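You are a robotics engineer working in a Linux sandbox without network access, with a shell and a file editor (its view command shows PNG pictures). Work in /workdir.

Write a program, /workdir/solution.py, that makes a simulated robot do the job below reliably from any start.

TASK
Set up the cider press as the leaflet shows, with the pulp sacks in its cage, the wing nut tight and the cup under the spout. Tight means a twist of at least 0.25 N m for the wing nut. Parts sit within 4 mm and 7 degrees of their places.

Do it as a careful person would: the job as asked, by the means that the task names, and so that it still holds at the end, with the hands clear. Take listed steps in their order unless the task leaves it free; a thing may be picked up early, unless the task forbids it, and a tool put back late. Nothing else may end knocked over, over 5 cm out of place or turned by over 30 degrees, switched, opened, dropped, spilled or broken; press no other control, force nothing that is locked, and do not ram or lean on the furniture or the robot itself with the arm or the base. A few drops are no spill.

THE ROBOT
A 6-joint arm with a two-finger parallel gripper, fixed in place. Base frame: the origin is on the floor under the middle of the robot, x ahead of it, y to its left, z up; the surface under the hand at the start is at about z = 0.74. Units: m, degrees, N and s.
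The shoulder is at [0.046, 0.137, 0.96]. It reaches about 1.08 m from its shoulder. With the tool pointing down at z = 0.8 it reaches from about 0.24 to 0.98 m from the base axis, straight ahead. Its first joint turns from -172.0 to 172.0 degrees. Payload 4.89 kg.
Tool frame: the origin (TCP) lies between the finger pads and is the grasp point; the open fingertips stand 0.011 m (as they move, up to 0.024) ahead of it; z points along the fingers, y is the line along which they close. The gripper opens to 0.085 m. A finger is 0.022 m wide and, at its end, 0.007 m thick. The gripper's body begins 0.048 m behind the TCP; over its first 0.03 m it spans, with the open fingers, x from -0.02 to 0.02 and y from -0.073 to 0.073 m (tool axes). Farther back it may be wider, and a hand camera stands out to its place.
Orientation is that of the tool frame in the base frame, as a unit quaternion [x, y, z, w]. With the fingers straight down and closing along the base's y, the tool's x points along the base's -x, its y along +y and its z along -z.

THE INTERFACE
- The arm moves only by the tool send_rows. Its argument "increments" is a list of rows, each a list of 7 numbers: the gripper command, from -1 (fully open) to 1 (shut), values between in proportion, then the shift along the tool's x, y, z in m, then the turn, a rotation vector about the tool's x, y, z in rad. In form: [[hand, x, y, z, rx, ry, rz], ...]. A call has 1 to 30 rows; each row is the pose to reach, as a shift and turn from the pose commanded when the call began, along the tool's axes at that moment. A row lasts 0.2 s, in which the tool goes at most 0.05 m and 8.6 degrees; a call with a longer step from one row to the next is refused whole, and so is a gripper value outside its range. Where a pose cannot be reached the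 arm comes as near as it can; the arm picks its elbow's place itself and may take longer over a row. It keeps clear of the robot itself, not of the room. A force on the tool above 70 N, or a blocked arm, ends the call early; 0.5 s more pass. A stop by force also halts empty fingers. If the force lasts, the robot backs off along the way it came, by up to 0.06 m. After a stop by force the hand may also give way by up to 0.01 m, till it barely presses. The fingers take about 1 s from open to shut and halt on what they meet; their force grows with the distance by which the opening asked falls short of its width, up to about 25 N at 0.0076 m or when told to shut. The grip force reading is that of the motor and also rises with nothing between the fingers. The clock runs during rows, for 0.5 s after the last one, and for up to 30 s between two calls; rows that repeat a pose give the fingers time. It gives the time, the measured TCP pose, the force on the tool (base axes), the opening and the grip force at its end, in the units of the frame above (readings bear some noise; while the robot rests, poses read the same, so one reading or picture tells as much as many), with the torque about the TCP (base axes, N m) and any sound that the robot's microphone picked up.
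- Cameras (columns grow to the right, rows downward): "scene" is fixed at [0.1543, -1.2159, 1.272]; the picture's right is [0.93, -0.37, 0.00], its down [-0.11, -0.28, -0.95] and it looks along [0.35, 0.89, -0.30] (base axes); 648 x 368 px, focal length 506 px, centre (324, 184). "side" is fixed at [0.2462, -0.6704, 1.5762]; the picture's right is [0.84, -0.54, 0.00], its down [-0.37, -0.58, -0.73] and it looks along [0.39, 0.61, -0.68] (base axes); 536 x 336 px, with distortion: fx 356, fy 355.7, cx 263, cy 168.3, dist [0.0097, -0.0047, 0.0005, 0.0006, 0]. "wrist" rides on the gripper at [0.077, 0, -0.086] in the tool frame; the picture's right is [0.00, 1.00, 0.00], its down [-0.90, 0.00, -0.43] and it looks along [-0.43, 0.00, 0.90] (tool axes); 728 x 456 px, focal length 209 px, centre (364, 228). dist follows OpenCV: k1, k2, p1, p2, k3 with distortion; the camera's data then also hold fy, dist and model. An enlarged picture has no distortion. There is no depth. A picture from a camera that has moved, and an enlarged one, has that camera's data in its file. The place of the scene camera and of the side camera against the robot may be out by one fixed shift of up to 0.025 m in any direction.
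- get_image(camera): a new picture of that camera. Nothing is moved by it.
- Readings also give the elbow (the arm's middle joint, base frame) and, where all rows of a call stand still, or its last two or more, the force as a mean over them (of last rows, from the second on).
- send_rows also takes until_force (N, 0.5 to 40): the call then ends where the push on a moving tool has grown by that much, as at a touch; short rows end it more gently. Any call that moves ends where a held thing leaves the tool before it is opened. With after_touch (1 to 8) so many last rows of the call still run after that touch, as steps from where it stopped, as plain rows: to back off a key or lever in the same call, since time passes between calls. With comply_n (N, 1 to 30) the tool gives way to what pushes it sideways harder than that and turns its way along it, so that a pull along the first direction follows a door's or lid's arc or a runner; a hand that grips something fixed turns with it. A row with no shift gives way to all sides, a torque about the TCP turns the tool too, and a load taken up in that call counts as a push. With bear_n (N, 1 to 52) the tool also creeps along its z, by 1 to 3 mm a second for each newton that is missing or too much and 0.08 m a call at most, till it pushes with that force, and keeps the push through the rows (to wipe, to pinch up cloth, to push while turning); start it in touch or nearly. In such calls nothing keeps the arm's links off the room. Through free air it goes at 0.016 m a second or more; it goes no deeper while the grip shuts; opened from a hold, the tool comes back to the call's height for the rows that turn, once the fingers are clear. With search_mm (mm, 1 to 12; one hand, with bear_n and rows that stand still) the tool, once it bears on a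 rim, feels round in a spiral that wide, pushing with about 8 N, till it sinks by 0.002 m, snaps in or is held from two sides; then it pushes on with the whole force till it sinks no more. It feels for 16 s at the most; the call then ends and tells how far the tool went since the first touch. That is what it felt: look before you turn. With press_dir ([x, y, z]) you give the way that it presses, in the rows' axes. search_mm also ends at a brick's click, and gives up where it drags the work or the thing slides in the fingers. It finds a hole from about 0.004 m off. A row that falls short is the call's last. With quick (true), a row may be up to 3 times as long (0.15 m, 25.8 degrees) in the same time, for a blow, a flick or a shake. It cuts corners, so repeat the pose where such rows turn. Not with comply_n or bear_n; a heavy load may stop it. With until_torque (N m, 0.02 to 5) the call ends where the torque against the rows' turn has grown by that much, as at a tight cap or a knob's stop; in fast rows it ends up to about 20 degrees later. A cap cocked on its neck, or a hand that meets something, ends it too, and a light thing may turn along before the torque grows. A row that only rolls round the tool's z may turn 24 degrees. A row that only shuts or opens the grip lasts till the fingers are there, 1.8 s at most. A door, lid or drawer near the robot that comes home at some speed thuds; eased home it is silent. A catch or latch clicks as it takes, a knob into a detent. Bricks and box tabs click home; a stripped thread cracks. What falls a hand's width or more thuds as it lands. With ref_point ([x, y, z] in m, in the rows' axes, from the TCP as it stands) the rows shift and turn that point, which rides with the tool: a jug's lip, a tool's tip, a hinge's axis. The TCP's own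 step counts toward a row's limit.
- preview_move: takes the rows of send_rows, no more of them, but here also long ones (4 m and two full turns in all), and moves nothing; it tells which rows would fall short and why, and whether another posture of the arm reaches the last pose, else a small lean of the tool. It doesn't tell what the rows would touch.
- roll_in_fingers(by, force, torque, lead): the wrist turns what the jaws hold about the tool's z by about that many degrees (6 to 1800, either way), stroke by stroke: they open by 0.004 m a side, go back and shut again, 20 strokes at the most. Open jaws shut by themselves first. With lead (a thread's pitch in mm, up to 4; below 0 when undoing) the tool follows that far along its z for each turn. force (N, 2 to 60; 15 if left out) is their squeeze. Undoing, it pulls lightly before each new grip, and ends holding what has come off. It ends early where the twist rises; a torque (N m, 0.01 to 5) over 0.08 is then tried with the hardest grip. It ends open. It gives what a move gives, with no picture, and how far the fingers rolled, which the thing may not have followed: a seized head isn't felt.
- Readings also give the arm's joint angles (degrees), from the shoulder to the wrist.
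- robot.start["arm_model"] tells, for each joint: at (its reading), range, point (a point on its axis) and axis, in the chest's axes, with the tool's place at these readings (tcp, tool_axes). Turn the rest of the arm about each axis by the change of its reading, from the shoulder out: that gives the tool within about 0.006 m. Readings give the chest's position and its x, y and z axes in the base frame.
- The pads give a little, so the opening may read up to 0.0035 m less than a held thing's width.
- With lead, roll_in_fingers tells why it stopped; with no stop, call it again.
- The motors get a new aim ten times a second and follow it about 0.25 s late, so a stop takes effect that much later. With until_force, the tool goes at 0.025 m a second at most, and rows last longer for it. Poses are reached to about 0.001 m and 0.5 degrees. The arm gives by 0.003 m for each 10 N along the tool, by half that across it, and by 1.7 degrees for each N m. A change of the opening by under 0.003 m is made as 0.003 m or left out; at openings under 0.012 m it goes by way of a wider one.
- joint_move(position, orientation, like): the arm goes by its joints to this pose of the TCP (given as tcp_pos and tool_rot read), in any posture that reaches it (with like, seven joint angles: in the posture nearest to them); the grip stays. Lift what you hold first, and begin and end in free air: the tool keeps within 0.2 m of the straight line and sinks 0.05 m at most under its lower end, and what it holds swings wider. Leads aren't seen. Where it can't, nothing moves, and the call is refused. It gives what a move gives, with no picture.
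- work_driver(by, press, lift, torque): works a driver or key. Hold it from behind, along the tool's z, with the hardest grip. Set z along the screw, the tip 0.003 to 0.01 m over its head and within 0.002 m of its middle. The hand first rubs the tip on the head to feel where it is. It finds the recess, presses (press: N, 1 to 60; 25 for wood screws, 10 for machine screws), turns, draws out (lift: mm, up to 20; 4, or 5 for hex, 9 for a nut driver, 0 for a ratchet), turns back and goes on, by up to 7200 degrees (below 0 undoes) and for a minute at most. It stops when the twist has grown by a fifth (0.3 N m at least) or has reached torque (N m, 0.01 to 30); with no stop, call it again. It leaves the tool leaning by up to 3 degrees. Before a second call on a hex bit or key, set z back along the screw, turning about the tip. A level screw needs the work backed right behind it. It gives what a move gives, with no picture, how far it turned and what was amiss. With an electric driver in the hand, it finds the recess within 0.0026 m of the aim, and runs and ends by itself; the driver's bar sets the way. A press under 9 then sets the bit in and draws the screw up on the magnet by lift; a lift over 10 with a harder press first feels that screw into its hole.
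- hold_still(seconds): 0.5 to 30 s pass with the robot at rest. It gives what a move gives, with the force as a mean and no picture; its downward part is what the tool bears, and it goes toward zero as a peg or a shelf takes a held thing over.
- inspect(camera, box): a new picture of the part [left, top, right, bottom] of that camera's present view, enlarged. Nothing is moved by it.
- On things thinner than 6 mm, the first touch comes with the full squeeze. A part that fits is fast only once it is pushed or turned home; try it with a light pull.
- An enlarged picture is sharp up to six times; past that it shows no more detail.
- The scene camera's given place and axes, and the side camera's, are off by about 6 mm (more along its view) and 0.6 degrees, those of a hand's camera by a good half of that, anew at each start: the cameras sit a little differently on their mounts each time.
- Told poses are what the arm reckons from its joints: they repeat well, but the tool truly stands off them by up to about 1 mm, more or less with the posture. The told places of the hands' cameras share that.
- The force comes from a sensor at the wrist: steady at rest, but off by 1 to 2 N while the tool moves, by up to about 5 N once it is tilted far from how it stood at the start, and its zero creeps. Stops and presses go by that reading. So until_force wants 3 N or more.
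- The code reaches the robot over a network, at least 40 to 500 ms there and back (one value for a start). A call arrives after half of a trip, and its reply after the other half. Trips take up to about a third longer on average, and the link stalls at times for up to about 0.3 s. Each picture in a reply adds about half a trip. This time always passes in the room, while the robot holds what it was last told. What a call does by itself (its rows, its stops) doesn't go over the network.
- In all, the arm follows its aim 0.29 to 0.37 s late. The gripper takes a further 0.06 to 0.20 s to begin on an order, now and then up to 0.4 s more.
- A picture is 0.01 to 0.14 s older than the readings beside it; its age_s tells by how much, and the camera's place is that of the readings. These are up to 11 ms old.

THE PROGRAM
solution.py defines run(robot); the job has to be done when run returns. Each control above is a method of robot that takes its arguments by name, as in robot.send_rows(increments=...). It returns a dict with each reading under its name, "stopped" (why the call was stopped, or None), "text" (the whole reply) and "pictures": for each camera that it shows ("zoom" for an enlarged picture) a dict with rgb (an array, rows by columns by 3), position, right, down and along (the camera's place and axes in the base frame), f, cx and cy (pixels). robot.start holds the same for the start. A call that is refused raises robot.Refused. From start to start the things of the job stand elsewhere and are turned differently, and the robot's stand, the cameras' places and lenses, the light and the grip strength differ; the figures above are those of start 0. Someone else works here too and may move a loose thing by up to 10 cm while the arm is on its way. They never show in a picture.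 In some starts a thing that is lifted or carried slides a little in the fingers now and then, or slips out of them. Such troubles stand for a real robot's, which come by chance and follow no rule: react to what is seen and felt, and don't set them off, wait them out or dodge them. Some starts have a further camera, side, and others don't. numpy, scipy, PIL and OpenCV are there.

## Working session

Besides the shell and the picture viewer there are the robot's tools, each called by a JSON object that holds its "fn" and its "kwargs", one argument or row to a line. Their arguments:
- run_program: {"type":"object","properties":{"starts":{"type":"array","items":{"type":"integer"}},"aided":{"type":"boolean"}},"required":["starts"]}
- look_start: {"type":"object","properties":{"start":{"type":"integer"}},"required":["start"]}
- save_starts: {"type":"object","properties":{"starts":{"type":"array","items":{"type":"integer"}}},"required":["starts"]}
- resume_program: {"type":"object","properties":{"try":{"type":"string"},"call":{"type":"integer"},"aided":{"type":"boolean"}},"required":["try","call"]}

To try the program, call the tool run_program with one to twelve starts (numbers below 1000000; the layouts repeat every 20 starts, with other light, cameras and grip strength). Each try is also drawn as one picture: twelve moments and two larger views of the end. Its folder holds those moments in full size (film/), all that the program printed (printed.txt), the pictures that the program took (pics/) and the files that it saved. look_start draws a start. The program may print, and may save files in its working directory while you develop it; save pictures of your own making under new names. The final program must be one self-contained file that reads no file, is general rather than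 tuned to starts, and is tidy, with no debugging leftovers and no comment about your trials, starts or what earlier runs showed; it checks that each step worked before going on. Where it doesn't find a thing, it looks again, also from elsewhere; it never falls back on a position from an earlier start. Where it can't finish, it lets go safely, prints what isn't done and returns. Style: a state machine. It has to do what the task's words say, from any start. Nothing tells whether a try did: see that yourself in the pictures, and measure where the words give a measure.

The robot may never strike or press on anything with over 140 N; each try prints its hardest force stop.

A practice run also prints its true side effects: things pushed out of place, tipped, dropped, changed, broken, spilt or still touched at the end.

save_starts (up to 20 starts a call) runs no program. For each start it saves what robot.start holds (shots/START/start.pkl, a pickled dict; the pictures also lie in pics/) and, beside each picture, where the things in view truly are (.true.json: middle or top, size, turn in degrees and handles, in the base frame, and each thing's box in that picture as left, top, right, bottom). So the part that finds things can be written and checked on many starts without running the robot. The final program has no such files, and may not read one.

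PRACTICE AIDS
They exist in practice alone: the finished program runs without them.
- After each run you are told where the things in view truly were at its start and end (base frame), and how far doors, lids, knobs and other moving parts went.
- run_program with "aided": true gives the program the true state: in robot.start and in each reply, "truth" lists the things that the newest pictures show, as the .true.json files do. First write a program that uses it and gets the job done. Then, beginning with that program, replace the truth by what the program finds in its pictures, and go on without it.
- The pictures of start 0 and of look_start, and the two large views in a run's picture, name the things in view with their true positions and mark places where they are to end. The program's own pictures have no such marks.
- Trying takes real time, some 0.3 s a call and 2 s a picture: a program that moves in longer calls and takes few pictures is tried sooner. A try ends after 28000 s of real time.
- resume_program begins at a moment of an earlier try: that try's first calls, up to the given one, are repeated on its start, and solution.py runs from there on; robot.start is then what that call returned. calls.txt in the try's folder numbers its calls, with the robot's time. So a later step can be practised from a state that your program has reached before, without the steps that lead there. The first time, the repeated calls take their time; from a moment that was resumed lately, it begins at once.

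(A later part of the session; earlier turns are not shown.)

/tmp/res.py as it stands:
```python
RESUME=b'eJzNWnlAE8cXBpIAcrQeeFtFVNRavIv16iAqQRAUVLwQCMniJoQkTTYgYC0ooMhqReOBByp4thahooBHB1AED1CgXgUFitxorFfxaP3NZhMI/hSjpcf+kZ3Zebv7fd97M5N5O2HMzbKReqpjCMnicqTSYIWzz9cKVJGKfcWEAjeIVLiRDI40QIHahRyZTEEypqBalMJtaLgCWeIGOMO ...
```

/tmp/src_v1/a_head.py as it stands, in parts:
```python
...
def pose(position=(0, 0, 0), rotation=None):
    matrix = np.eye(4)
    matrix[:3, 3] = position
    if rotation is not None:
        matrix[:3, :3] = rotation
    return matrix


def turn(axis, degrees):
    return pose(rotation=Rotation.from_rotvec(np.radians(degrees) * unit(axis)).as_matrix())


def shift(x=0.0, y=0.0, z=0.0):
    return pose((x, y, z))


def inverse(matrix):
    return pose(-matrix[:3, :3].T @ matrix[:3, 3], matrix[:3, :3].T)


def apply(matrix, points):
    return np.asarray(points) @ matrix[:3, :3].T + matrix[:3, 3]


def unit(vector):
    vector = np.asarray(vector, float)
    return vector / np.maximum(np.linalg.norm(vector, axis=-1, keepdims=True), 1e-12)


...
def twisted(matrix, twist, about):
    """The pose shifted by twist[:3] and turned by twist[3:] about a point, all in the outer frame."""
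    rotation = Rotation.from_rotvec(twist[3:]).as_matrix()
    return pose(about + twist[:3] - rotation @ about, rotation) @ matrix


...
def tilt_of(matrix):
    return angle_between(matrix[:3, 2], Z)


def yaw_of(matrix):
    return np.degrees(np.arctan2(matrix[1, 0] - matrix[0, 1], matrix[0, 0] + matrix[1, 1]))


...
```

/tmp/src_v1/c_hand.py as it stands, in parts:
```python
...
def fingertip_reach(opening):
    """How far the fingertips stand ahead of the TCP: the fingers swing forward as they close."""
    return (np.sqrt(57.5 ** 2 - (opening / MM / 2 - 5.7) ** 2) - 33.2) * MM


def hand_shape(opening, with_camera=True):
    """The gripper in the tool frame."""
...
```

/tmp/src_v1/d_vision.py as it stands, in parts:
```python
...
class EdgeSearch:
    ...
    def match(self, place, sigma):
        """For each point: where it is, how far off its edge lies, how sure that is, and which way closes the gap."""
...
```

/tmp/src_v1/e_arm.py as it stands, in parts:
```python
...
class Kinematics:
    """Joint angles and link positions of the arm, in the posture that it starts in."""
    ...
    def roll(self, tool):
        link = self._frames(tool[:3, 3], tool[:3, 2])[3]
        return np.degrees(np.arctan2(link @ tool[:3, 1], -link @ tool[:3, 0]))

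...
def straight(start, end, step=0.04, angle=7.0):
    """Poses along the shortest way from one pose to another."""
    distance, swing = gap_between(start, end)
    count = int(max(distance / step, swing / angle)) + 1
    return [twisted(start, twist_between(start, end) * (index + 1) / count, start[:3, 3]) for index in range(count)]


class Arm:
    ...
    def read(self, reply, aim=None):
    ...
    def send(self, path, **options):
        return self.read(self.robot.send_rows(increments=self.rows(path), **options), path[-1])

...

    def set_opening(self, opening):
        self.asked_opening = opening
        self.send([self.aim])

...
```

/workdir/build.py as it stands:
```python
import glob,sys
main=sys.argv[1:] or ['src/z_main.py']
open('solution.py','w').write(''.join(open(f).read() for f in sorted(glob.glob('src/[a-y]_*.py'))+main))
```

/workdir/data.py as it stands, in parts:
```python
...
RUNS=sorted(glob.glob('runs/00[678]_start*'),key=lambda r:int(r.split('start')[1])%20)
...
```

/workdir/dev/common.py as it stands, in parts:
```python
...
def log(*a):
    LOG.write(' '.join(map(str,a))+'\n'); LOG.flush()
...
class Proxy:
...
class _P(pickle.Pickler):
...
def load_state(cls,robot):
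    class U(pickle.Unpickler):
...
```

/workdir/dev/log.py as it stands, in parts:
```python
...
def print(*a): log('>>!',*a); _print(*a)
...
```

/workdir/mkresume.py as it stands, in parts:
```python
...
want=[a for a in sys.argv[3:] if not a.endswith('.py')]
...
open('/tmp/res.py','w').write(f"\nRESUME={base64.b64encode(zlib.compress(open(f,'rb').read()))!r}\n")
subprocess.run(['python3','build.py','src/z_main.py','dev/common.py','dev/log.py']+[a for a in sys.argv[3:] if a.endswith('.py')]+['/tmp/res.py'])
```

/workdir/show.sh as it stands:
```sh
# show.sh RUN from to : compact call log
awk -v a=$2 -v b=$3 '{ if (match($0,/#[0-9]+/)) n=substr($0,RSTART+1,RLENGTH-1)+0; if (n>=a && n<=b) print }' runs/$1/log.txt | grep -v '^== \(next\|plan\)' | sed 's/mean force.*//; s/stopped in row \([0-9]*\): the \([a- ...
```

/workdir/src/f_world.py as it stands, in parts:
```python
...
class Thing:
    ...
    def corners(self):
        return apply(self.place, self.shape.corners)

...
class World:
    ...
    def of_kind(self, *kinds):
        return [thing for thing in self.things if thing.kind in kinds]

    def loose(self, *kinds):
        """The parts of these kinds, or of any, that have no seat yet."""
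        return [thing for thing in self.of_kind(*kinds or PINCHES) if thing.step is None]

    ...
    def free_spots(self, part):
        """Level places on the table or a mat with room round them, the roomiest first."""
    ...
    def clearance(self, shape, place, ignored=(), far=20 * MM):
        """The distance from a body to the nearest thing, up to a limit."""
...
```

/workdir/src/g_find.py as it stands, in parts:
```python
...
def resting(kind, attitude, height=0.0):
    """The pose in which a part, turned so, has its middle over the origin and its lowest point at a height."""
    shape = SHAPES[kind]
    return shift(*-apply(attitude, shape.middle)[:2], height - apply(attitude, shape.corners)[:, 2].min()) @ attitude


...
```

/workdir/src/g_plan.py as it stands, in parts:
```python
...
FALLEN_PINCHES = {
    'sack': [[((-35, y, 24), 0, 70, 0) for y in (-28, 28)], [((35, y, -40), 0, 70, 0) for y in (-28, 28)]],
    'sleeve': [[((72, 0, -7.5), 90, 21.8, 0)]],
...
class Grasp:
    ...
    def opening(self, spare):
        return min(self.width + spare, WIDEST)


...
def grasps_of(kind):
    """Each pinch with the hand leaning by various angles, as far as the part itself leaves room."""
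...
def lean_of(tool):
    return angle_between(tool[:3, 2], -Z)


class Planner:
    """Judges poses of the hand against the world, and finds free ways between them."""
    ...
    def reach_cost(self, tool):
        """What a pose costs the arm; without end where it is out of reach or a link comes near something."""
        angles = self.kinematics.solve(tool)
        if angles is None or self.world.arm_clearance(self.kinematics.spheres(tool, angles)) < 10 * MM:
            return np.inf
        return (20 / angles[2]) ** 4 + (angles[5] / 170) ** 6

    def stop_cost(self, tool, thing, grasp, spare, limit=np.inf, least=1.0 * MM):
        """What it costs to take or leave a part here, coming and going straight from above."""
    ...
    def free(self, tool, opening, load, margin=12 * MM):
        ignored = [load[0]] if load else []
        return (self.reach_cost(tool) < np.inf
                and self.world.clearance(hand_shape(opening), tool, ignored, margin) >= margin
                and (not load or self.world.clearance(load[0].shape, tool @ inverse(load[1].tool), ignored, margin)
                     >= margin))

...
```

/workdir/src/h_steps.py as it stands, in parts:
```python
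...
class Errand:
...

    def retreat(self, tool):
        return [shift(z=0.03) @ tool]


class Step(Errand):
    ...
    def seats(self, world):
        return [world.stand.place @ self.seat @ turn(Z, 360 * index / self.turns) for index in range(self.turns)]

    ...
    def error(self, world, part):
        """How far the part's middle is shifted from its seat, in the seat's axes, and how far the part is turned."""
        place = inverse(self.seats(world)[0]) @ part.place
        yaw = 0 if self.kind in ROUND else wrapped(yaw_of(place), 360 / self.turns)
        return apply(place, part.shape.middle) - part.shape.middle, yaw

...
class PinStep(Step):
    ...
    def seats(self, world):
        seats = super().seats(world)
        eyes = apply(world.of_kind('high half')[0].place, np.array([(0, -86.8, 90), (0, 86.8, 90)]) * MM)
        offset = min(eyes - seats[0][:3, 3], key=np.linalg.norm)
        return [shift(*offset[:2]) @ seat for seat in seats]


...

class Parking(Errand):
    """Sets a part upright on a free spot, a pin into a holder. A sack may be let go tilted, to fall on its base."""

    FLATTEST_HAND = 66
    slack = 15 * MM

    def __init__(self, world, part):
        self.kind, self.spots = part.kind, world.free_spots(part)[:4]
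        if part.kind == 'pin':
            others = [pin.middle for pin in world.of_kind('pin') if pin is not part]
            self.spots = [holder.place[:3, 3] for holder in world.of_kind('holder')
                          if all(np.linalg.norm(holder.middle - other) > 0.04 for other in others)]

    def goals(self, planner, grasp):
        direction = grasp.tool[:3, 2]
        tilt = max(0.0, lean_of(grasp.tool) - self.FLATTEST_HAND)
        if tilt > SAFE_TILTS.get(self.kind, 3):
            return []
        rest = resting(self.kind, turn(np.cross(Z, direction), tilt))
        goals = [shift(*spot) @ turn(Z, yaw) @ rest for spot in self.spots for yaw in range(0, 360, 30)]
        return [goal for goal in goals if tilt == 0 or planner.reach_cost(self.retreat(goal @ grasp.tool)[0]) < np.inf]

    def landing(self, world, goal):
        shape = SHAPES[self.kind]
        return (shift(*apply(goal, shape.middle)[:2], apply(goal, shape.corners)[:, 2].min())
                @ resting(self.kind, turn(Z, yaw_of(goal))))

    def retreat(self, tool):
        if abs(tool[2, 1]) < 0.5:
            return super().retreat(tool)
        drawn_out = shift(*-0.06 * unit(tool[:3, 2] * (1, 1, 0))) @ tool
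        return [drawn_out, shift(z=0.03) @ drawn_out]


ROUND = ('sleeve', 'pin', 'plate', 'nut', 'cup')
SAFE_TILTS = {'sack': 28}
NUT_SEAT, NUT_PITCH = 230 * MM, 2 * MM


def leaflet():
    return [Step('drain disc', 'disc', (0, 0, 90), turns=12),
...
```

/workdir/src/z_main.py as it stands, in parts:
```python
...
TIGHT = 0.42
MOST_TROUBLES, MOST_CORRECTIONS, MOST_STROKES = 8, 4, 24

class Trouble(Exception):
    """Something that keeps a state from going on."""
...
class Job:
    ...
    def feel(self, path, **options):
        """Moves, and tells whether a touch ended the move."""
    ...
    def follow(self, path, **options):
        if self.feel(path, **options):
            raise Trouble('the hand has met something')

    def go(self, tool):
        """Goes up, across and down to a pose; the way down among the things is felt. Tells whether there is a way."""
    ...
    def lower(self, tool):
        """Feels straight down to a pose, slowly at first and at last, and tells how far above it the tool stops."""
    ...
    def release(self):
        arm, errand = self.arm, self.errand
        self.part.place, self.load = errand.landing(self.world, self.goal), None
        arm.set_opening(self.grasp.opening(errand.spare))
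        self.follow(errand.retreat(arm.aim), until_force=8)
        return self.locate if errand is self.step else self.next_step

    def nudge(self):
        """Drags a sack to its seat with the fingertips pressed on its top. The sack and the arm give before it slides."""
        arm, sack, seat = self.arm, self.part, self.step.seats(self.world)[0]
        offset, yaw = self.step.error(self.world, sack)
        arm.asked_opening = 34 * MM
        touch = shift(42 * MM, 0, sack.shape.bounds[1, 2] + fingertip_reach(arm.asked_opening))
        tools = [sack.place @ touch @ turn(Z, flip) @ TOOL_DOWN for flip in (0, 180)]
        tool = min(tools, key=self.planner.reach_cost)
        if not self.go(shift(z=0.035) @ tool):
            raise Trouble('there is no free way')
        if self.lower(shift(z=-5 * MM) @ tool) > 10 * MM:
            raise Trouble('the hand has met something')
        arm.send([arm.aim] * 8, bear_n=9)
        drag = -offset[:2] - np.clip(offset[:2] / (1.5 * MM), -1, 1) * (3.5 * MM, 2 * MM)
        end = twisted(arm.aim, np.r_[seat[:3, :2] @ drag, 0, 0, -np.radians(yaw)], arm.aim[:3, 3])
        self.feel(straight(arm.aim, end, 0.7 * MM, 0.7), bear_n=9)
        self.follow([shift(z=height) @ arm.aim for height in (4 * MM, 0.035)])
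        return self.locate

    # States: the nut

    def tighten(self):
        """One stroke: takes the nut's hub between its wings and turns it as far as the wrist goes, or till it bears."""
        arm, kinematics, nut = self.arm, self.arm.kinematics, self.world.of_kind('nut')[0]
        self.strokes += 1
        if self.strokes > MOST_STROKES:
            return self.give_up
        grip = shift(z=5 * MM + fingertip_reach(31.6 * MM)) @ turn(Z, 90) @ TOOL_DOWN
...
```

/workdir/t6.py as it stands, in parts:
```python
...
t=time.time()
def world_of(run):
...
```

View /workdir/runs/022_start45/film.png

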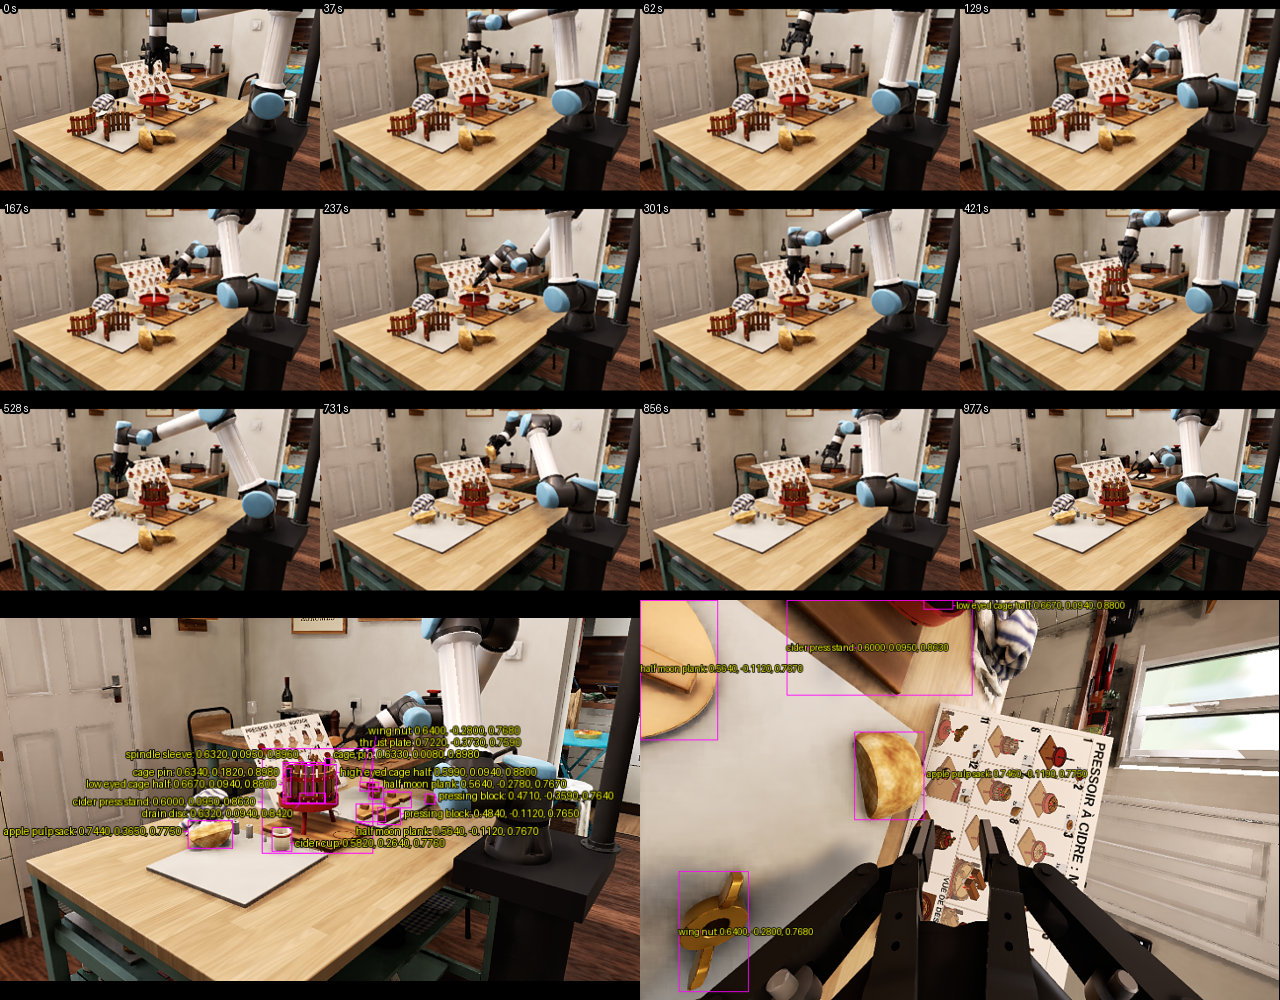

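```bash
cd /workdir && cat src/c_hand.py; cat dev/common.py dev/sackdrag.py dev/stop1.py; grep -h '^>>' runs/021_start41/log.txt | cut -c1-200 | head -30
```

```text
HANDS = {}


def fingertip_reach(opening):
    """How far the fingertips stand ahead of the TCP: the fingers swing forward as they close."""
    return (np.sqrt(57.5 ** 2 - (opening / MM / 2 - 5.7) ** 2) - 33.2) * MM


def hand_shape(opening, with_camera=True):
    """The gripper in the tool frame."""
    gap = round(max(opening, 0) / MM)
    key = gap, with_camera
    if key not in HANDS:
        y, tip = gap / 2, fingertip_reach(gap * MM) / MM
        swing = 1 - gap / 85
        elbow_y, elbow_z = 73 - 10 * swing ** 2, -92 + 26 * swing
        camera = [[x, side, z] for x, z in ((98, -107), (87, -85), (66, -96), (77, -117)) for side in (-12, 12)]
        pieces = [np.vstack([box((-18, 18), (-22, 22), (-49,)), box((-18, 18), (-42, 42), (-80, -104))]),
                  lathe((38, -103), (38, -200), count=12), box((-57, -33), (-13, 13), (-83, -120))]
        if with_camera:
            pieces += [np.array(camera), np.vstack([box((70,), (-6, 6), (-105, -114)), box((36,), (-6, 6), (-119, -128))])]
        for side in (1, -1):
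            finger = [box((-11, 11), (y, y + 7), (tip, tip - 37.5)),
                      box((-8, 8), (y + 7, y + 13), (tip - 6, tip - 38)),
                      np.vstack([box((-14, 14), (y + 2, y + 14), (tip - 38,)),
                                 box((-14, 14), (y + 2, y + 30), (tip - 45, tip - 52))]),
                      np.vstack([box((-19.5, 19.5), (y + 2, y + 13), (tip - 45,)), box((-19.5, 19.5), (6, 20), (-80,))]),
                      np.vstack([box((-11, 11), (y + 19, y + 30), (tip - 50,)),
                                 box((-11, 11), (elbow_y - 14, elbow_y), (elbow_z + 3, elbow_z - 6))])]
            pieces += [piece * (1, side, 1) for piece in finger]
        HANDS[key] = Shape([(piece, None) for piece in pieces], pitch=4)
    return HANDS[key]


# ---- development only ----
import time, json, pickle, traceback
np.set_printoptions(precision=1, suppress=True, linewidth=200)
LOG = open('log.txt', 'w')
def log(*a):
    LOG.write(' '.join(map(str,a))+'\n'); LOG.flush()
TNAMES={'apple pulp sack':'sack','cage pin':'pin','cider cup':'cup','cider press stand':'stand','drain disc':'disc','half moon plank':'plank','high eyed cage half':'high half','low eyed cage half':'low half','pressing block':'block','spindle sleeve':'sleeve','thrust plate':'plate','wing nut':'nut'}
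class Proxy:
    def __init__(self, robot):
        self._r=robot; self.start=robot.start; self.Refused=robot.Refused; self.n=0; self.truth=list(robot.start.get('truth') or []); self.last=[]; self.t=0
    def __getattr__(self, name):
        f=getattr(self._r,name)
        def call(**k):
            self.n+=1
            r=f(**k)
            if r.get('truth'): self.last=r['truth']
            if name=='preview_move' and 'every row is in reach' not in r['text']: log(f">  preview#{self.n} of {len(k['increments'])}:",r['text'][:400].replace('\n',' | '))
            if 'tcp_pos' in r:
                self.t=r['t']
                o={a:b for a,b in k.items() if a!='increments'}
                extra=' '.join(l for l in r['text'].split('\n') if not any(l.startswith(p) for p in ('t:','tcp_pos','tool_rot','force','wrist_torque','finger_gap','gripper_force','joint','elbow','chest','truth')))
                log(f"  #{self.n} t{r['t']:.0f} {name[:4]}{len(k.get('increments',[]))} {o or ''} p{np.array(r['tcp_pos'])/MM} F{np.array(r['force'])} T{np.round(r['wrist_torque'],2).tolist()} gap{r['finger_gap']/MM:.1f} g{r['gripper_force']:.0f} {r['stopped'] or ''} {extra[:300]}")
            return r
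        return call
def truth_guesses(x):
    n=TNAMES[x['name']]; s=SHAPES[n]; t=x['tilt']; out=[]
    if n=='sack' and t>45:
        Rs=[turn(Z,yaw)@b for b in (turn(Y,-90),turn(Y,90)) for yaw in range(0,180,15)]
    else:
        Rs=[turn(turn(Z,a)[:3,0],t if t>=3 else 0)@turn(Z,x['yaw']+90) for a in ([0] if t<3 else range(0,360,30))]
    return n,[shift(*(np.array(x['centre'])-apply(R,s.middle)))@R for R in Rs]
def overlay(view,items):
    im=view.rgb[:,:,::-1].copy()
    for shape,place,col in items:
        i=shape.outline(apply(inverse(place),view.camera[:3,3]))
        px,_=view.project(apply(place,shape.points[i]))
        for p in px:
            if view.contains(p): cv2.circle(im,tuple((p+.5).astype(int).tolist()),1,col,-1)
    return im
def rel(a,b):
    """b relative to a, printed"""
    d=inverse(a)@b
    return f"{d[:3,3]/MM} {np.degrees(rotation_vector(d))}"

import io, base64, zlib
RESUME=None
class _P(pickle.Pickler):
    def persistent_id(self,o):
        if isinstance(o,type) and globals().get(o.__name__) is o and o.__module__==Thing.__module__: return ('class',o.__name__)
        if isinstance(o,Shape): return ('shape',[k for k,v in SHAPES.items() if v is o][0])
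        if isinstance(o,Proxy): return ('robot',)
        if isinstance(o,View): return ('view',)
def save_state(job,name):
    d=dict(job.__dict__); d['views']=[]
    d={k:v for k,v in d.items() if not callable(v)}
    st=job.robot.start; w=st['pictures']['wrist']
    _P(open(f'state_{job.robot.n:04d}_{name}.pkl','wb')).dump((name,job.robot.n,d,{'pictures':{'wrist':dict(f=w['f'],cx=w['cx'],cy=w['cy'],rgb=np.zeros(w['rgb'].shape[:2]+(0,)))},'truth':job.robot.truth}))
def load_state(cls,robot):
    class U(pickle.Unpickler):
        def persistent_load(self,p):
            return globals()[p[1]] if p[0]=='class' else SHAPES[p[1]] if p[0]=='shape' else robot if p[0]=='robot' else None
    name,n,d,start=U(io.BytesIO(zlib.decompress(base64.b64decode(RESUME)))).load()
    robot.start=start; robot.truth=start['truth']; robot.n=n
    job=cls.__new__(cls); job.__dict__.update(d)
    return job,getattr(job,name)
class E0(Errand):
    def goals(s,p,g): return [s.spot@shift(.002)]
class Exp(Dev):
    def next_step(self):
        arm=self.arm; W=self.world; sack=self.part; spot=self.steps[7].seats(W)[0]; R=spot[:3,:3]
        def truth():
            arm.picture(surroundings(sack,.08))
            x=min([x for x in self.robot.last if 'sack' in x['name']],key=lambda x:np.linalg.norm(x['centre']-sack.middle))
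            sack.place=shift(*(np.array(x['centre'])-apply(turn(Z,x['yaw']+90),sack.shape.middle)))@turn(Z,x['yaw']+90)
            return x
        arm.asked_opening=0
        first=True
        for px,py,dx,dy,N in TRIALS:
          try:
            grip=shift(px*MM,py*MM,.070+fingertip_reach(0))@turn(Z,180)@TOOL_DOWN
            if first: self.go(shift(z=.02)@sack.place@grip); first=False
            a=truth(); tool=sack.place@grip
            self.follow([shift(z=.006)@tool])
            self.feel(straight(arm.aim,shift(z=-.006)@tool,1.2*MM),until_force=3)
            arm.send([arm.aim]*8,bear_n=N); F0=arm.force.copy()
            arm.send(straight(arm.aim,shift(*R@(dx,dy,0)*MM)@arm.aim,.7*MM),bear_n=N)
            arm.wait(); F1=arm.force.copy(); m=truth()
            self.follow([shift(z=.004)@arm.aim,shift(z=.02)@arm.aim])
            b=truth()
            log('TRIAL',px,py,dx,dy,N,'->',(R.T@(np.array(b['centre'])-a['centre'])/MM).round(),'yaw',b['yaw']-a['yaw'],'tilt held',m['tilt'],'F',R.T@F0,R.T@F1,'abs',(R.T@(np.array(b['centre'])-apply(spot,sack.shape.middle))/MM).round())
            if b['tilt']>20: return None
          except Trouble as e:
            log('TRIAL trouble',e); self.follow([shift(z=.03)@arm.aim])
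        return None
TRIALS=[(38,0,0,6,5),(38,0,0,-6,5),(30,0,8,0,5),(50,0,-6,0,5),(30,0,8,0,10),(50,0,-6,0,10),(30,0,8,0,3),(50,0,-6,0,3),(30,0,8,0,8),(42,0,-6,0,8),(40,20,-4,0,8),(40,-20,-4,0,8),(38,0,0,6,10),(38,0,0,-6,10)]
def run(robot):
    job,state=load_state(Exp,Proxy(robot))
    try: job.run(state)
    except Exception:
        log(traceback.format_exc()); print(traceback.format_exc()[-300:])
_att=Dev.attempt
def _one(self,state):
    _att(self,state); return None
Dev.attempt=_one
```

```bash
cd /workdir && sh show.sh 022_start43 344 372 140; grep '^>>' runs/022_start43/log.txt | grep sack
```

```text
 #344 t632 send25 p[ 577.1 148.7 1063.3] F[ 0.7 -0.4 -2.3] gap44.5 g41 
 #345 t634 send4 p[ 593.6 117.4 1080.9] F[ 1.2 -0.1 -1.9] gap44.5 g41 
 #346 t637 send2 {F6} p[ 593.9 117.4 1016.6] F[ 1.2 -0.7 -1.2] gap44.5 g40 
> hold#347 0.36 [-0. 0.1 0. ] [ 0. -0. 0.] 0.36 [ 0.1 -0.4 -0. ] [ 1. -1. 1.] gap 44.5 prior | truth d[-0.8 -0.9 1.5] yaw 0 tilt 10/12
> stand 0.78/0.81 [ 0.4 -0.3 -0. ] [ 0.1 0. -0.1]
== set_down near pulp sack #348 t637
 #349 t639 send1 {F6} p[ 593.9 117.4 1016.7] F[ 1.1 -0.6 -1.2] gap44.5 g40 
 #350 t640 send1 {F8} p[ 593.9 117.4 1016.7] F[ 1.2 -0.4 -1.4] gap44.5 g40 
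 #351 t647 send30 {F4} p[594.5 116.7 965.9] F[ 1.2 -0.6 -1.3] gap44.5 g40 
 #352 t650 send8 {F4} p[594.8 116.5 956.9] F[ 1.2 -0.8 -1.2] gap44.5 g40 
> lower#352 0.1 F[ 1.2 -0.8 -1.2]
== release near pulp sack #352 t650
 #353 t651 send1 p[594.8 116.5 956.9] F[ 1.1 -0.4 1. ] gap73.6 g0 
 #354 t653 send1 {F8} p[594.2 116.8 987.1] F[ 0.8 -0.6 0.8] gap73.6 g0 
== locate near pulp sack #354 t653
 #356 t655 send1 p[ 594.3 116.9 1025.2] F[ 1.1 -0.4 0.6] gap85.1 g0 
 #357 t659 send14 p[ 667.9 76.9 1044.8] F[ 1. -0.3 1.6] gap85.1 g0 
 #360 t662 send11 p[ 668.5 211.4 1044.6] F[-0.8 -0.5 0. ] gap85.1 g0 
> fit#361 sack x2 0.26 moved [-5.5 2.5 -1.8] 1deg | truth d[ 0.1 0.5 -2.2] yaw -0 tilt 0/0
== check near pulp sack #361 t662
> settle sack 0.27 error [ 5.6 -2.4 0. ] 1 | truth d[ 0. 0.4 -0.4] yaw -0 tilt 0/0
>> near pulp sack: miss 1.52 TRUE [-6.3 2. 0. ] yaw 1 tilt 0 t662
== nudge near pulp sack #361 t662
 #363 t665 send6 p[ 583.9 147.9 1017.5] F[0.1 0.1 0.2] gap34.4 g0 
 #364 t668 send2 {F6} p[584.6 147.1 966.2] F[-0.2 -0.4 0.8] gap34.4 g0 
 #365 t675 send30 {F4} p[584.2 147. 931.4] F[ 0. -0.4 0.7] gap34.4 g0 STOP 30 force
> lower#365 5.6 F[ 0. -0.4 0.7]
 #366 t677 send8 {'bear_n': 9} p[584.3 146.9 931.3] F[-2.1 -0.6 8. ] gap34.4 g0 
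 #367 t681 send15 {'bear_n': 9} p[592.8 143.1 931.4] F[-3.2 0. 7.3] gap34.4 g0 
 #368 t682 send2 p[592.9 143.1 964.1] F[-0.4 -0.5 0. ] gap34.4 g0 
== locate near pulp sack #368 t682
 #370 t684 send2 p[ 592.8 142.9 1028.1] F[-0.2 -0.5 0. ] gap85.1 g0 
 #371 t687 send6 p[ 665.6 212. 1044. ] F[-1. -0.5 -0.4] gap85.1 g0 
>> far pulp sack: miss 0.68 TRUE [-0.7 -3.   0. ] yaw -4 tilt 0 t570
>> far pulp sack: miss 0.60 TRUE [ 0.3 -2.   0. ] yaw -3 tilt 0 t600
>> near pulp sack: miss 1.52 TRUE [-6.3  2.   0. ] yaw 1 tilt 0 t662
>> near pulp sack: miss 1.31 TRUE [-5.3  2.   0. ] yaw 1 tilt 0 t694
>> near pulp sack: miss 1.19 TRUE [-5.3  2.   0. ] yaw 1 tilt 0 t725
>> near pulp sack: miss 1.13 TRUE [-5.3  2.   0. ] yaw 1 tilt 0 t755
>> near pulp sack: miss 1.38 TRUE [-5.3  1.   0. ] yaw 1 tilt 0 t785
>> far pulp sack: miss 0.66 TRUE [ 0.3 -2.   0. ] yaw -2 tilt 0 t785
>>! Not done: the near pulp sack is not in place
```

```bash
cd /workdir && grep -h 'TRIAL' runs/02[01]_start4*/log.txt | cut -c1-160 | tail -32; for r in runs/0{17,18,19,20}*; do echo $r; grep '^>>.*sack' $r/log.txt | head -5; done
```

```text
TRIAL 23 20 53 30 0 2 -> out,topinch,z -6 22 -40 yaw 6 tilt 0 abs -2 22
TRIAL 23 20 53 30 5 2 -> out,topinch,z -2 21 -43 yaw 16 tilt 0 abs 1 20
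TRIAL 23 20 53 30 10 2 -> out,topinch,z 3 13 -46 yaw 5 tilt 0 abs 7 13
TRIAL 20 20 53 6 0 2 -> out,topinch,z 2 16 -39 yaw 5 tilt 0 abs 5 16
TRIAL 20 20 53 6 8 2 -> out,topinch,z 4 13 -44 yaw 7 tilt 0 abs 7 12
TRIAL 20 20 53 30 0 2 -> out,topinch,z -3 14 -39 yaw 1 tilt 0 abs 0 13
TRIAL 20 20 53 30 5 2 -> out,topinch,z 1 20 -43 yaw 12 tilt 0 abs 4 20
TRIAL 20 20 53 30 10 2 -> out,topinch,z -2 4 -45 yaw -3 tilt 0 abs 2 4
TRIAL 18 30 53 6 0 2 -> out,topinch,z -1 10 -40 yaw 1 tilt 0 abs 3 9
TRIAL 18 30 53 6 8 2 -> out,topinch,z 0 10 -43 yaw 1 tilt 0 abs 3 9
TRIAL trouble the part has slipped out of the fingers 18 30 53
TRIAL 18 30 53 30 5 2 -> out,topinch,z 1 5 -42 yaw -1 tilt 0 abs 4 4
TRIAL 18 30 53 30 10 2 -> out,topinch,z 5 10 -45 yaw 6 tilt 0 abs 9 9
TRIAL trouble the part has slipped out of the fingers 18 30 48
TRIAL 18 30 48 6 8 2 -> out,topinch,z -1 6 -49 yaw 0 tilt 0 abs 2 5
TRIAL 18 30 48 30 0 2 -> out,topinch,z -1 25 -46 yaw 9 tilt 0 abs 2 24
TRIAL 18 30 48 30 5 2 -> out,topinch,z 0 8 -47 yaw 1 tilt 0 abs 3 8
TRIAL 18 30 48 30 10 2 -> out,topinch,z 0 2 -51 yaw -3 tilt 0 abs 3 2
TRIAL 38 0 0 6 5 -> [1. 2. 0.] yaw 2.0 tilt held 0 F [ 1.1 -0.7  4.5] [ 1.4 -3.8  5. ] abs [ 3.  1. -0.]
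TRIAL 38 0 0 -6 5 -> [ 0. -3. -0.] yaw -1.0 tilt held 0 F [ 1.6 -0.2  4.9] [0.4 4.  6.3] abs [ 3. -2. -0.]
TRIAL 30 0 8 0 5 -> [1. 0. 0.] yaw 0.0 tilt held 3 F [ 0.8 -0.   7. ] [-3.6  0.1  6.1] abs [ 4. -2. -0.]
TRIAL 50 0 -6 0 5 -> [-2. -0. -0.] yaw 0.0 tilt held 1 F [ 0.9 -0.3  5.9] [ 3.7 -0.5  5.2] abs [ 2. -2. -0.]
TRIAL 30 0 8 0 10 -> [2. 0. 0.] yaw 0.0 tilt held 2 F [ 2.  -0.5 10.1] [-5.6  0.3 10.6] abs [ 4. -2. -0.]
TRIAL 50 0 -6 0 10 -> [-2. -0. -0.] yaw 0.0 tilt held 2 F [ 2.5 -0.1 10.4] [ 6.2 -0.6 11.1] abs [ 2. -2. -0.]
TRIAL 30 0 8 0 3 -> [0. 0. 0.] yaw 0.0 tilt held 0 F [ 0.4 -0.7  3.7] [-1.3 -0.3  2.8] abs [ 2. -2. -0.]
TRIAL 50 0 -6 0 3 -> [0. 0. 0.] yaw 0.0 tilt held 0 F [-0.3  0.2  1.9] [ 1.8 -0.2  3.4] abs [ 2. -2. -0.]
TRIAL 30 0 8 0 8 -> [2. 0. 0.] yaw 0.0 tilt held 2 F [ 1.8 -0.2  8.5] [-5.7  0.1  8.8] abs [ 4. -2. -0.]
TRIAL 42 0 -6 0 8 -> [-2. -0. -0.] yaw -1.0 tilt held 2 F [ 0.9 -0.   7.1] [ 4.1 -1.7  9.5] abs [ 2. -2. -0.]
TRIAL 40 20 -4 0 8 -> [0. 0. 0.] yaw 0.0 tilt held 2 F [ 0.8 -0.8  8.4] [ 4.9 -0.6 10. ] abs [ 2. -2. -0.]
TRIAL 40 -20 -4 0 8 -> [0. 0. 0.] yaw 0.0 tilt held 2 F [ 0.8 -0.2  7.2] [ 4.2 -1.3  8.9] abs [ 2. -2. -0.]
TRIAL 38 0 0 6 10 -> [-0.  4.  0.] yaw 0.0 tilt held 0 F [ 1.7 -0.5  9.7] [ 0.8 -5.8 10.8] abs [ 2.  2. -0.]
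TRIAL 38 0 0 -6 10 -> [-1. -4. -0.] yaw 0.0 tilt held 0 F [ 1.7 -0.3  9.1] [ 1.5  5.8 11. ] abs [ 1. -2. -0.]
runs/017_start40
>>! Not done: the left cage pin is not in place; the right cage pin is not in place; the far pulp sack is not in place; the near pulp sack is not in place; the far plank is not in place; the near plank is not in place; the left block is not in place; the right block is not in place; the thrust plate is not in place; the wing nut is not in place; the cup is not in place; the wing nut is not tight
runs/017_start42
>> far pulp sack: miss 1.76 TRUE [ 5.3 -2.   0. ] yaw -3 tilt 0 t475
>> near pulp sack: miss 1.58 TRUE [-3.3  6.   0. ] yaw -4 tilt 0 t528
>>! Not done: the cup is not in place; the far pulp sack is off its seat; the near pulp sack is off its seat
runs/018_start40
runs/019_start41
runs/019_start43
runs/020_start41
runs/020_start43
```

```bash
cd /workdir && python3 - <<'E'
import re
def sub(f,a,b):
    s=open(f).read(); assert a in s,(f,a); open(f,'w').write(s.replace(a,b,1))
sub('src/g_plan.py',"""[[((-35, y, 24), 0, 70, 0) for y in (-28, 28)], [((35, y, -40), 0, 70, 0) for y in (-28, 28)]]""","""[[((-35, 0, 45.5), 0, 70, 0)], [((35, 0, -30.5), 0, 70, 0)]]""")
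sub('src/h_steps.py','''    """Sets a part upright on a free spot, a pin into a holder. A sack may be let go tilted, to fall on its base."""

    FLATTEST_HAND = 66''','''    """Sets a part upright on a free spot, a pin into a holder.

    A fallen sack can only be held by its base and its top. It is set down tilted over the far edge of its base,
    square to that edge, and comes upright as the fingers draw out.
    """

    FLATTEST_HAND = 67''')
sub('src/h_steps.py',"""        if tilt > SAFE_TILTS.get(self.kind, 3):
""","""        if tilt > 3 and (self.kind != 'sack' or abs(direction[0]) < 0.99):
""")
sub('src/h_steps.py',"SAFE_TILTS = {'sack': 28}\n","")
s=open('src/z_main.py').read()
a=s.index('    def nudge(self):'); b=s.index('    # States: the nut')
s=s[:a]+'''    def nudge(self):
        """Works a sack to its seat with the shut fingers pressed on its top.

        A straight pull across the sack would only tip it, so the fingers sway along it, less and less, as they go.
        """
        arm, sack, seat = self.arm, self.part, self.step.seats(self.world)[0]
        offset, yaw = self.step.error(self.world, sack)
        arm.asked_opening = 0
        touch = shift(43 * MM, 0, sack.shape.bounds[1, 2] + fingertip_reach(0))
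        tools = [sack.place @ touch @ turn(Z, flip) @ TOOL_DOWN for flip in (0, 180)]
        tool = min(tools, key=self.planner.reach_cost)
        if not self.go(shift(z=0.035) @ tool):
            raise Trouble('there is no free way')
        if self.lower(shift(z=-5 * MM) @ tool) > 10 * MM:
            raise Trouble('the hand has met something')
        arm.send([arm.aim] * 8, bear_n=10)
        start, correction = arm.aim, np.r_[seat[:3, :2] @ -offset[:2], 0, 0, -np.radians(yaw)]
        shares = np.linspace(0, 1, 60)
        sways = np.interp(shares, (0, 0.6, 1), (5 * MM, 5 * MM, 0)) * np.sin(12 * np.pi * shares)
        self.feel([shift(*sway * seat[:3, 1]) @ twisted(start, min(1, 2.5 * share) * correction, start[:3, 3])
                   for share, sway in zip(shares, sways)], bear_n=10)
        self.follow([shift(z=height) @ arm.aim for height in (4 * MM, 0.035)])
        return self.locate

'''+s[b:]
s=s.replace('MOST_TROUBLES, MOST_CORRECTIONS, MOST_STROKES = 8, 4, 24','MOST_TROUBLES, MOST_CORRECTIONS, MOST_STROKES = 12, 4, 24')
open('src/z_main.py','w').write(s)
# several resume states in one build, chosen by the clock
sub('dev/common.py',"""    name,n,d,start=U(io.BytesIO(zlib.decompress(base64.b64decode(RESUME)))).load()""","""    blob=RESUME[min(RESUME,key=lambda k:abs(k[0]-robot.start['t'])+100*np.linalg.norm(np.subtract(k[1:],np.array(robot.start['tcp_pos']))))]
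    name,n,d,start=U(io.BytesIO(zlib.decompress(base64.b64decode(blob)))).load(); robot.t=robot.start['t']""")
open('mkresume.py','w').write('''# mkresume.py RUN:NNN[:state] ... [dev/extra.py]
import sys,glob,base64,zlib,subprocess,re
blobs={}
for spec in [a for a in sys.argv[1:] if not a.endswith('.py')]:
    run,n,*want=spec.split(':')
    f=[x for x in sorted(glob.glob(f'runs/{run}/state_{int(n):04d}_*.pkl')) if not want or x.endswith(want[0]+'.pkl')][-1]
    rows=[m for m in (re.match(r'  #(\\d+) t(\\d+) .*? p\\[([^]]*)\\]',l) for l in open(f'runs/{run}/log.txt')) if m and int(m[1])<=int(n)]
    key=(float(rows[-1][2]),*[float(v)/1000 for v in rows[-1][3].split()]); print(f,key)
    blobs[key]=base64.b64encode(zlib.compress(open(f,'rb').read()))
open('/tmp/res.py','w').write(f"\\nRESUME={blobs!r}\\n")
subprocess.run(['python3','build.py','src/z_main.py','dev/common.py','dev/log.py']+[a for a in sys.argv[1:] if a.endswith('.py')]+['/tmp/res.py'])
''')
open('dev/exp1.py','w').write('''
class Exp(Dev):
    cycles=0
    def locate(self):
        if self.step.name.startswith('far'): self.step.troubles=0
        return super().locate()
    def next_step(self):
        if self.step.name.startswith('near') and self.part.step: return None
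        if self.step.name.startswith('far'):
            sacks=self.world.loose('sack'); self.part=min(sacks,key=lambda s:np.linalg.norm(s.middle-self.arm.tool[:3,3])); self.errand=self.step
            return self.locate
        return super().next_step()
    def plan(self):
        if self.step.name.startswith('far') and tilt_of(self.part.place)<45:
            log('TRIAL upright'); self.cycles+=1
            if self.cycles>=5: return None
            arm=self.arm; sack=self.part; arm.asked_opening=0; side=1 if self.cycles%2 else -1
            p=lambda x,z: sack.place@shift(.038+side*x,0,z+fingertip_reach(0))@turn(Z,flip)@TOOL_DOWN
            flip=90
            if self.planner.reach_cost(p(-.04,.06))==np.inf or abs(arm.kinematics.roll(p(-.04,.06)))>100: flip=-90
            self.go(p(-.04,.12)); self.follow([p(-.04,.06)],until_force=5); self.feel(straight(arm.aim,p(.02,.06),.004)); self.follow([p(.02,.15)])
            arm.asked_opening=WIDEST
            return self.search
        return super().plan()
def run(robot):
    job,state=load_state(Exp,Proxy(robot))
    try: job.run(state)
    except Exception:
        log(traceback.format_exc()); print(traceback.format_exc()[-300:])
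''')
E
cat t6.py | head -40; python3 mkresume.py 022_start45:423:locate 022_start43:361:nudge dev/exp1.py
```

```text
from data import *
import sys
np.set_printoptions(precision=1,suppress=True,linewidth=160)
GT=pickle.load(open('gt.pkl','rb'))
t=time.time()
def world_of(run):
    V,Q=calibrated(run); W=World(Q)
    for side,vs in ((-1,V[6:9]),(1,V[9:12])):
        P,sc=fit(vs,SHAPES['mat'],Q@shift(-.02,side*.29),reaches=(25,12,5,2),prior=stiffness((30,30,.01),(.05,.05,5)))
        W.things+=[Thing('mat',P),Thing('leaflet' if side<0 else 'cloth',P)]
    for n,P,sc,x in GT[run]:
        if n=='pin':
            P=shift(*x['centre'][:2],.752)
            W.things.append(Thing('holder',P))
        W.things.append(Thing(n,P))
    return W
if __name__=='__main__':
  for run in RUNS:
    s=int(run.split('start')[1])%20
    if str(s) not in sys.argv[1:]: continue
    K=Kinematics(pickle.load(open(f'shots/{s}/start.pkl','rb')))
    W=world_of(run); PL=Planner(W,K); line=f'{s}: '; t=time.time()
    for st in leaflet():
        th=W.loose(st.kind)[0]
        for er in (st,None,st):
            er=er or Parking(W,th)
            r=PL.transfer(th,er)
            if r:
                g,goal=r; a,b=th.place@g.tool,goal@g.tool
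                ro=PL.route(a,b,g.width,(th,g))
                line+=f"{st.kind[:4] if er is st else f'PARK tilt{tilt_of(goal):.0f} {apply(inverse(W.stand.place),goal[:3,3])/MM}'} {lean_of(a):.0f}/{lean_of(b):.0f}{'' if ro else ' NOROUTE'} "
                th.place=er.landing(W,goal)
                if er is st: break
            else: line+=f'{st.kind[:4]} NONE '
        th.step=st
    print(line,round(time.time()-t),flush=True)
runs/022_start45/state_0423_locate.pkl (792.0, 0.6232000000000001, 0.2176, 1.0966)
runs/022_start43/state_0361_nudge.pkl (662.0, 0.6685, 0.2114, 1.0446)
```

```bash
cd /workdir && cp solution.py /tmp/sol_exp1.py && python3 build.py && export OMP_NUM_THREADS=1 && (timeout 500 python3 -u t6.py 0 5 9 > /tmp/a.txt & timeout 500 python3 -u t6.py 17 18 19 > /tmp/b.txt; wait); cat /tmp/a.txt /tmp/b.txt | sed 's/disc.*pin [0-9/]* pin [0-9/]*//; s/plan.*//'; cp /tmp/sol_exp1.py solution.py
```

```text
0:  sack NONE sack NONE sack NONE sack 29/30 
5:  sack NONE sack NONE sack NONE sack 30/30 
9:  sack NONE sack NONE sack NONE sack 19/30 
17:  sack NONE sack NONE sack NONE sack 22/30 
18:  sack NONE sack NONE sack NONE sack 21/40 
19:  sack NONE sack NONE sack NONE sack 28/30 
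```

```bash
cd /workdir && python3 build.py && cat > t9.py <<'E'
from t6 import *
for run in RUNS:
    s=int(run.split('start')[1])%20
    if str(s) not in sys.argv[1:]: continue
    K=Kinematics(pickle.load(open(f'shots/{s}/start.pkl','rb')))
    W=world_of(run); PL=Planner(W,K)
    th=[t for t in W.loose('sack') if tilt_of(t.place)>45][0]
    er=Parking(W,th)
    for g in grasps_of('sack'):
        tool=th.place@g.tool
        if lean_of(tool)<15:
            goals=er.goals(PL,g)
            print(g.tool[:3,3]/MM,g.tool[:3,2],round(lean_of(tool)),len(goals),PL.stop_cost(tool,th,g,SPARE_TO_TAKE))
            for goal in goals[:4]:
                t=goal@g.tool
                print('   ',round(lean_of(t)),round(PL.reach_cost(t),1),[round(W.clearance(hand_shape(o*MM),t,[th])/MM,1) for o in (70,76,85)], (apply(inverse(t),[(0,0,0)])*0), apply(t,hand_shape(.076).corners)[:,2].min()-apply(goal,th.shape.corners)[:,2].min(), hand_shape(.076).corners[apply(t,hand_shape(.076).corners)[:,2].argmin()]/MM)
E
timeout 200 python3 t9.py 5
```

```text
[11.4 -3.5 35. ] [ 0.9  0.3 -0. ] 10 0 1.8055260532950288
[12.6 -1.8 35. ] [ 1.   0.2 -0. ] 0 0 1.6014231314893532
[14.2 -0.  35. ] [ 1.  0. -0.] 10 0 1.579043218185876
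[14.2  0.  35. ] [ 1. -0. -0.] 10 0 0.6768639103791806
[12.6 -1.8 35. ] [ 1.   0.2 -0. ] 0 0 0.6015085143063702
[11.4 -3.5 35. ] [ 0.9  0.3 -0. ] 10 0 0.6895291476407689
```

```bash
cd /workdir && cat > t9.py <<'E'
from t6 import *
for run in RUNS:
    s=int(run.split('start')[1])%20
    if str(s) not in sys.argv[1:]: continue
    K=Kinematics(pickle.load(open(f'shots/{s}/start.pkl','rb')))
    W=world_of(run); PL=Planner(W,K)
    for st in leaflet()[:6]:
        th=W.loose(st.kind)[0]; th.place=st.seats(W)[0]; th.step=st
    th=[t for t in W.loose('sack') if tilt_of(t.place)>45][0]
    er=Parking(W,th); print(np.array(er.spots)/MM, th.place[2,:3].round(2))
    for g in grasps_of('sack'):
        tool=th.place@g.tool
        if lean_of(tool)<15 and abs(g.tool[0,2])>.99:
            goals=er.goals(PL,g)
            print(g.tool[:3,3]/MM,g.tool[:3,2],round(lean_of(tool)),len(goals),PL.stop_cost(tool,th,g,SPARE_TO_TAKE))
            for goal in goals[:4]:
                t=goal@g.tool; c=hand_shape(.076).corners; z=apply(t,c)[:,2]
                print('   ',round(lean_of(t)),round(PL.reach_cost(t),1),[round(W.clearance(hand_shape(o*MM),t,[th])/MM,1) for o in (70,76,85)], (z.min()-apply(goal,th.shape.corners)[:,2].min())/MM, c[z.argmin()]/MM)
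E
timeout 200 python3 t9.py 5
```

```text
[[ 610.6  476.2  751.8]
 [ 692.5 -143.6  751.9]
 [ 690.9  376.4  752. ]] [-1.  -0.2  0. ]
[14.2 -0.  35. ] [ 1.  0. -0.] 10 5 1.579043218185876
    67 0.0 [np.float64(1.6), np.float64(-0.3), np.float64(-3.2)] -1.499768736245688 [-14.   68.  -30.6]
    67 0.5 [np.float64(1.7), np.float64(-0.3), np.float64(-3.1)] -1.499768736245688 [-14.   68.  -30.6]
    67 0.3 [np.float64(-6.3), np.float64(-6.2), np.float64(-6.1)] -1.499768736245688 [-14.   68.  -30.6]
    67 0.1 [np.float64(1.6), np.float64(-0.4), np.float64(-3.2)] -1.499768736245688 [-14.   68.  -30.6]
[14.2  0.  35. ] [ 1. -0. -0.] 10 5 0.6768639103791806
    67 0.3 [np.float64(1.6), np.float64(-0.3), np.float64(-3.2)] -1.499768736245688 [-14.  -68.  -30.6]
    67 0.0 [np.float64(1.7), np.float64(-0.3), np.float64(-3.1)] -1.499768736245688 [-14.  -68.  -30.6]
    67 0.0 [np.float64(-6.3), np.float64(-6.2), np.float64(-6.1)] -1.499768736245688 [-14.  -68.  -30.6]
    67 0.0 [np.float64(1.6), np.float64(-0.4), np.float64(-3.2)] -1.499768736245688 [-14.  -68.  -30.6]
```

```bash
cd /workdir && python3 - <<'E'
def sub(f,a,b):
    s=open(f).read(); assert a in s,(f,a); open(f,'w').write(s.replace(a,b,1))
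sub('src/e_arm.py','''    def set_opening(self, opening):
''','''    def open_on_the_way(self, path, opening, first_row):
        rows, self.asked_opening = self.rows(path)[:first_row], opening
        return self.read(self.robot.send_rows(increments=rows + self.rows(path)[first_row:]), path[-1])

    def set_opening(self, opening):
''')
sub('src/h_steps.py','''    def retreat(self, tool):
        return [shift(z=0.03) @ tool]
''','''    def open_fingers(self, arm, opening):
        arm.set_opening(opening)
''')
s=open('src/h_steps.py').read()
a=s.index('class Parking'); b=s.index('ROUND = ')
s=s[:a]+'''class Parking(Errand):
    """Sets a part upright on a free spot, a pin into a holder.

    A fallen sack can only be held by its base and its top. It is set down tilted, square to the far edge of its base,
    and is let go while the hand draws back, which tips it onto its base.
    """

    FLATTEST_HAND = 65
    slack = 15 * MM

    def __init__(self, world, part):
        self.kind, self.spots = part.kind, world.free_spots(part)[:4]
        if part.kind == 'pin':
            others = [pin.middle for pin in world.of_kind('pin') if pin is not part]
            self.spots = [holder.place[:3, 3] for holder in world.of_kind('holder')
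                          if all(np.linalg.norm(holder.middle - other) > 0.04 for other in others)]

    @staticmethod
    def drawn_back(tool):
        """The way out from under a part, level."""
        return [shift(*-length * unit(tool[:3, 2] * (1, 1, 0))) @ tool for length in np.arange(1, 8) * 12 * MM]

    def goals(self, planner, grasp):
        direction = grasp.tool[:3, 2]
        tilt = max(0.0, lean_of(grasp.tool) - self.FLATTEST_HAND)
        tipping = abs(grasp.tool[2, 1]) > 0.5
        if tilt > 3 and not (tipping and self.kind == 'sack' and abs(direction[0]) > 0.99):
            return []
        rest = resting(self.kind, turn(np.cross(Z, direction), tilt))
        goals = [shift(*spot) @ turn(Z, yaw) @ rest for spot in self.spots for yaw in range(0, 360, 30)]
        load = Thing(self.kind, pose()), grasp
        return [goal for goal in goals if not tipping
                or planner.free(self.drawn_back(goal @ grasp.tool)[-1], grasp.opening(self.spare), None, MM)]

    def landing(self, world, goal):
        shape = SHAPES[self.kind]
        back = 1.7 * (goal[:2, 2] / np.linalg.norm(goal[:2, 2]) if tilt_of(goal) > 3 else 0) * 0.02
        return (shift(*apply(goal, shape.middle)[:2] - back, apply(goal, shape.corners)[:, 2].min())
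                @ resting(self.kind, turn(Z, yaw_of(goal))))

    def open_fingers(self, arm, opening):
        if abs(arm.aim[2, 1]) > 0.5:
            arm.open_on_the_way(self.drawn_back(arm.aim), opening, 3)
        else:
            arm.set_opening(opening)


'''+s[b:]
s=s.replace("        load = Thing(self.kind, pose()), grasp\n","")
s=s.replace("""        back = 1.7 * (goal[:2, 2] / np.linalg.norm(goal[:2, 2]) if tilt_of(goal) > 3 else 0) * 0.02
""","""        back = 0.08 * goal[:2, 2]
""")
open('src/h_steps.py','w').write(s)
sub('src/z_main.py','''        arm.set_opening(self.grasp.opening(errand.spare))
        self.follow(errand.retreat(arm.aim), until_force=8)
''','''        errand.open_fingers(arm, self.grasp.opening(errand.spare))
        self.follow([shift(z=0.03) @ arm.aim], until_force=8)
''')
E
python3 build.py && export OMP_NUM_THREADS=1 && (timeout 500 python3 -u t6.py 0 5 9 > /tmp/a.txt & timeout 500 python3 -u t6.py 17 18 19 > /tmp/b.txt; wait); cat /tmp/a.txt /tmp/b.txt | sed 's/disc.*pin [0-9/]* pin [0-9/]*//; s/plan.*//'; python3 mkresume.py 022_start45:423:locate 022_start43:361:nudge dev/exp1.py
```

```text
0:  sack NONE PARK tilt25 [-29.7 363.1   4.1] 5/65 sack 20/30 sack 29/30 
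5:  sack NONE PARK tilt25 [  59.9 -289.4   36.3] 10/65 sack 20/30 sack 30/30 
9:  sack NONE PARK tilt25 [-10.3 362.7   4.2] 6/65 sack 20/30 sack 19/30 
17:  sack NONE PARK tilt25 [-80.8 260.2   4.1] 4/65 sack 20/30 sack 22/30 
18:  sack NONE PARK tilt25 [ -4.6 422.8  36.4] 8/65 sack 10/20 sack 21/40 
19:  sack NONE PARK tilt25 [-129.9  262.8    4.1] 5/65 sack 20/30 sack 28/30 
runs/022_start45/state_0423_locate.pkl (792.0, 0.6232000000000001, 0.2176, 1.0966)
runs/022_start43/state_0361_nudge.pkl (662.0, 0.6685, 0.2114, 1.0446)
```

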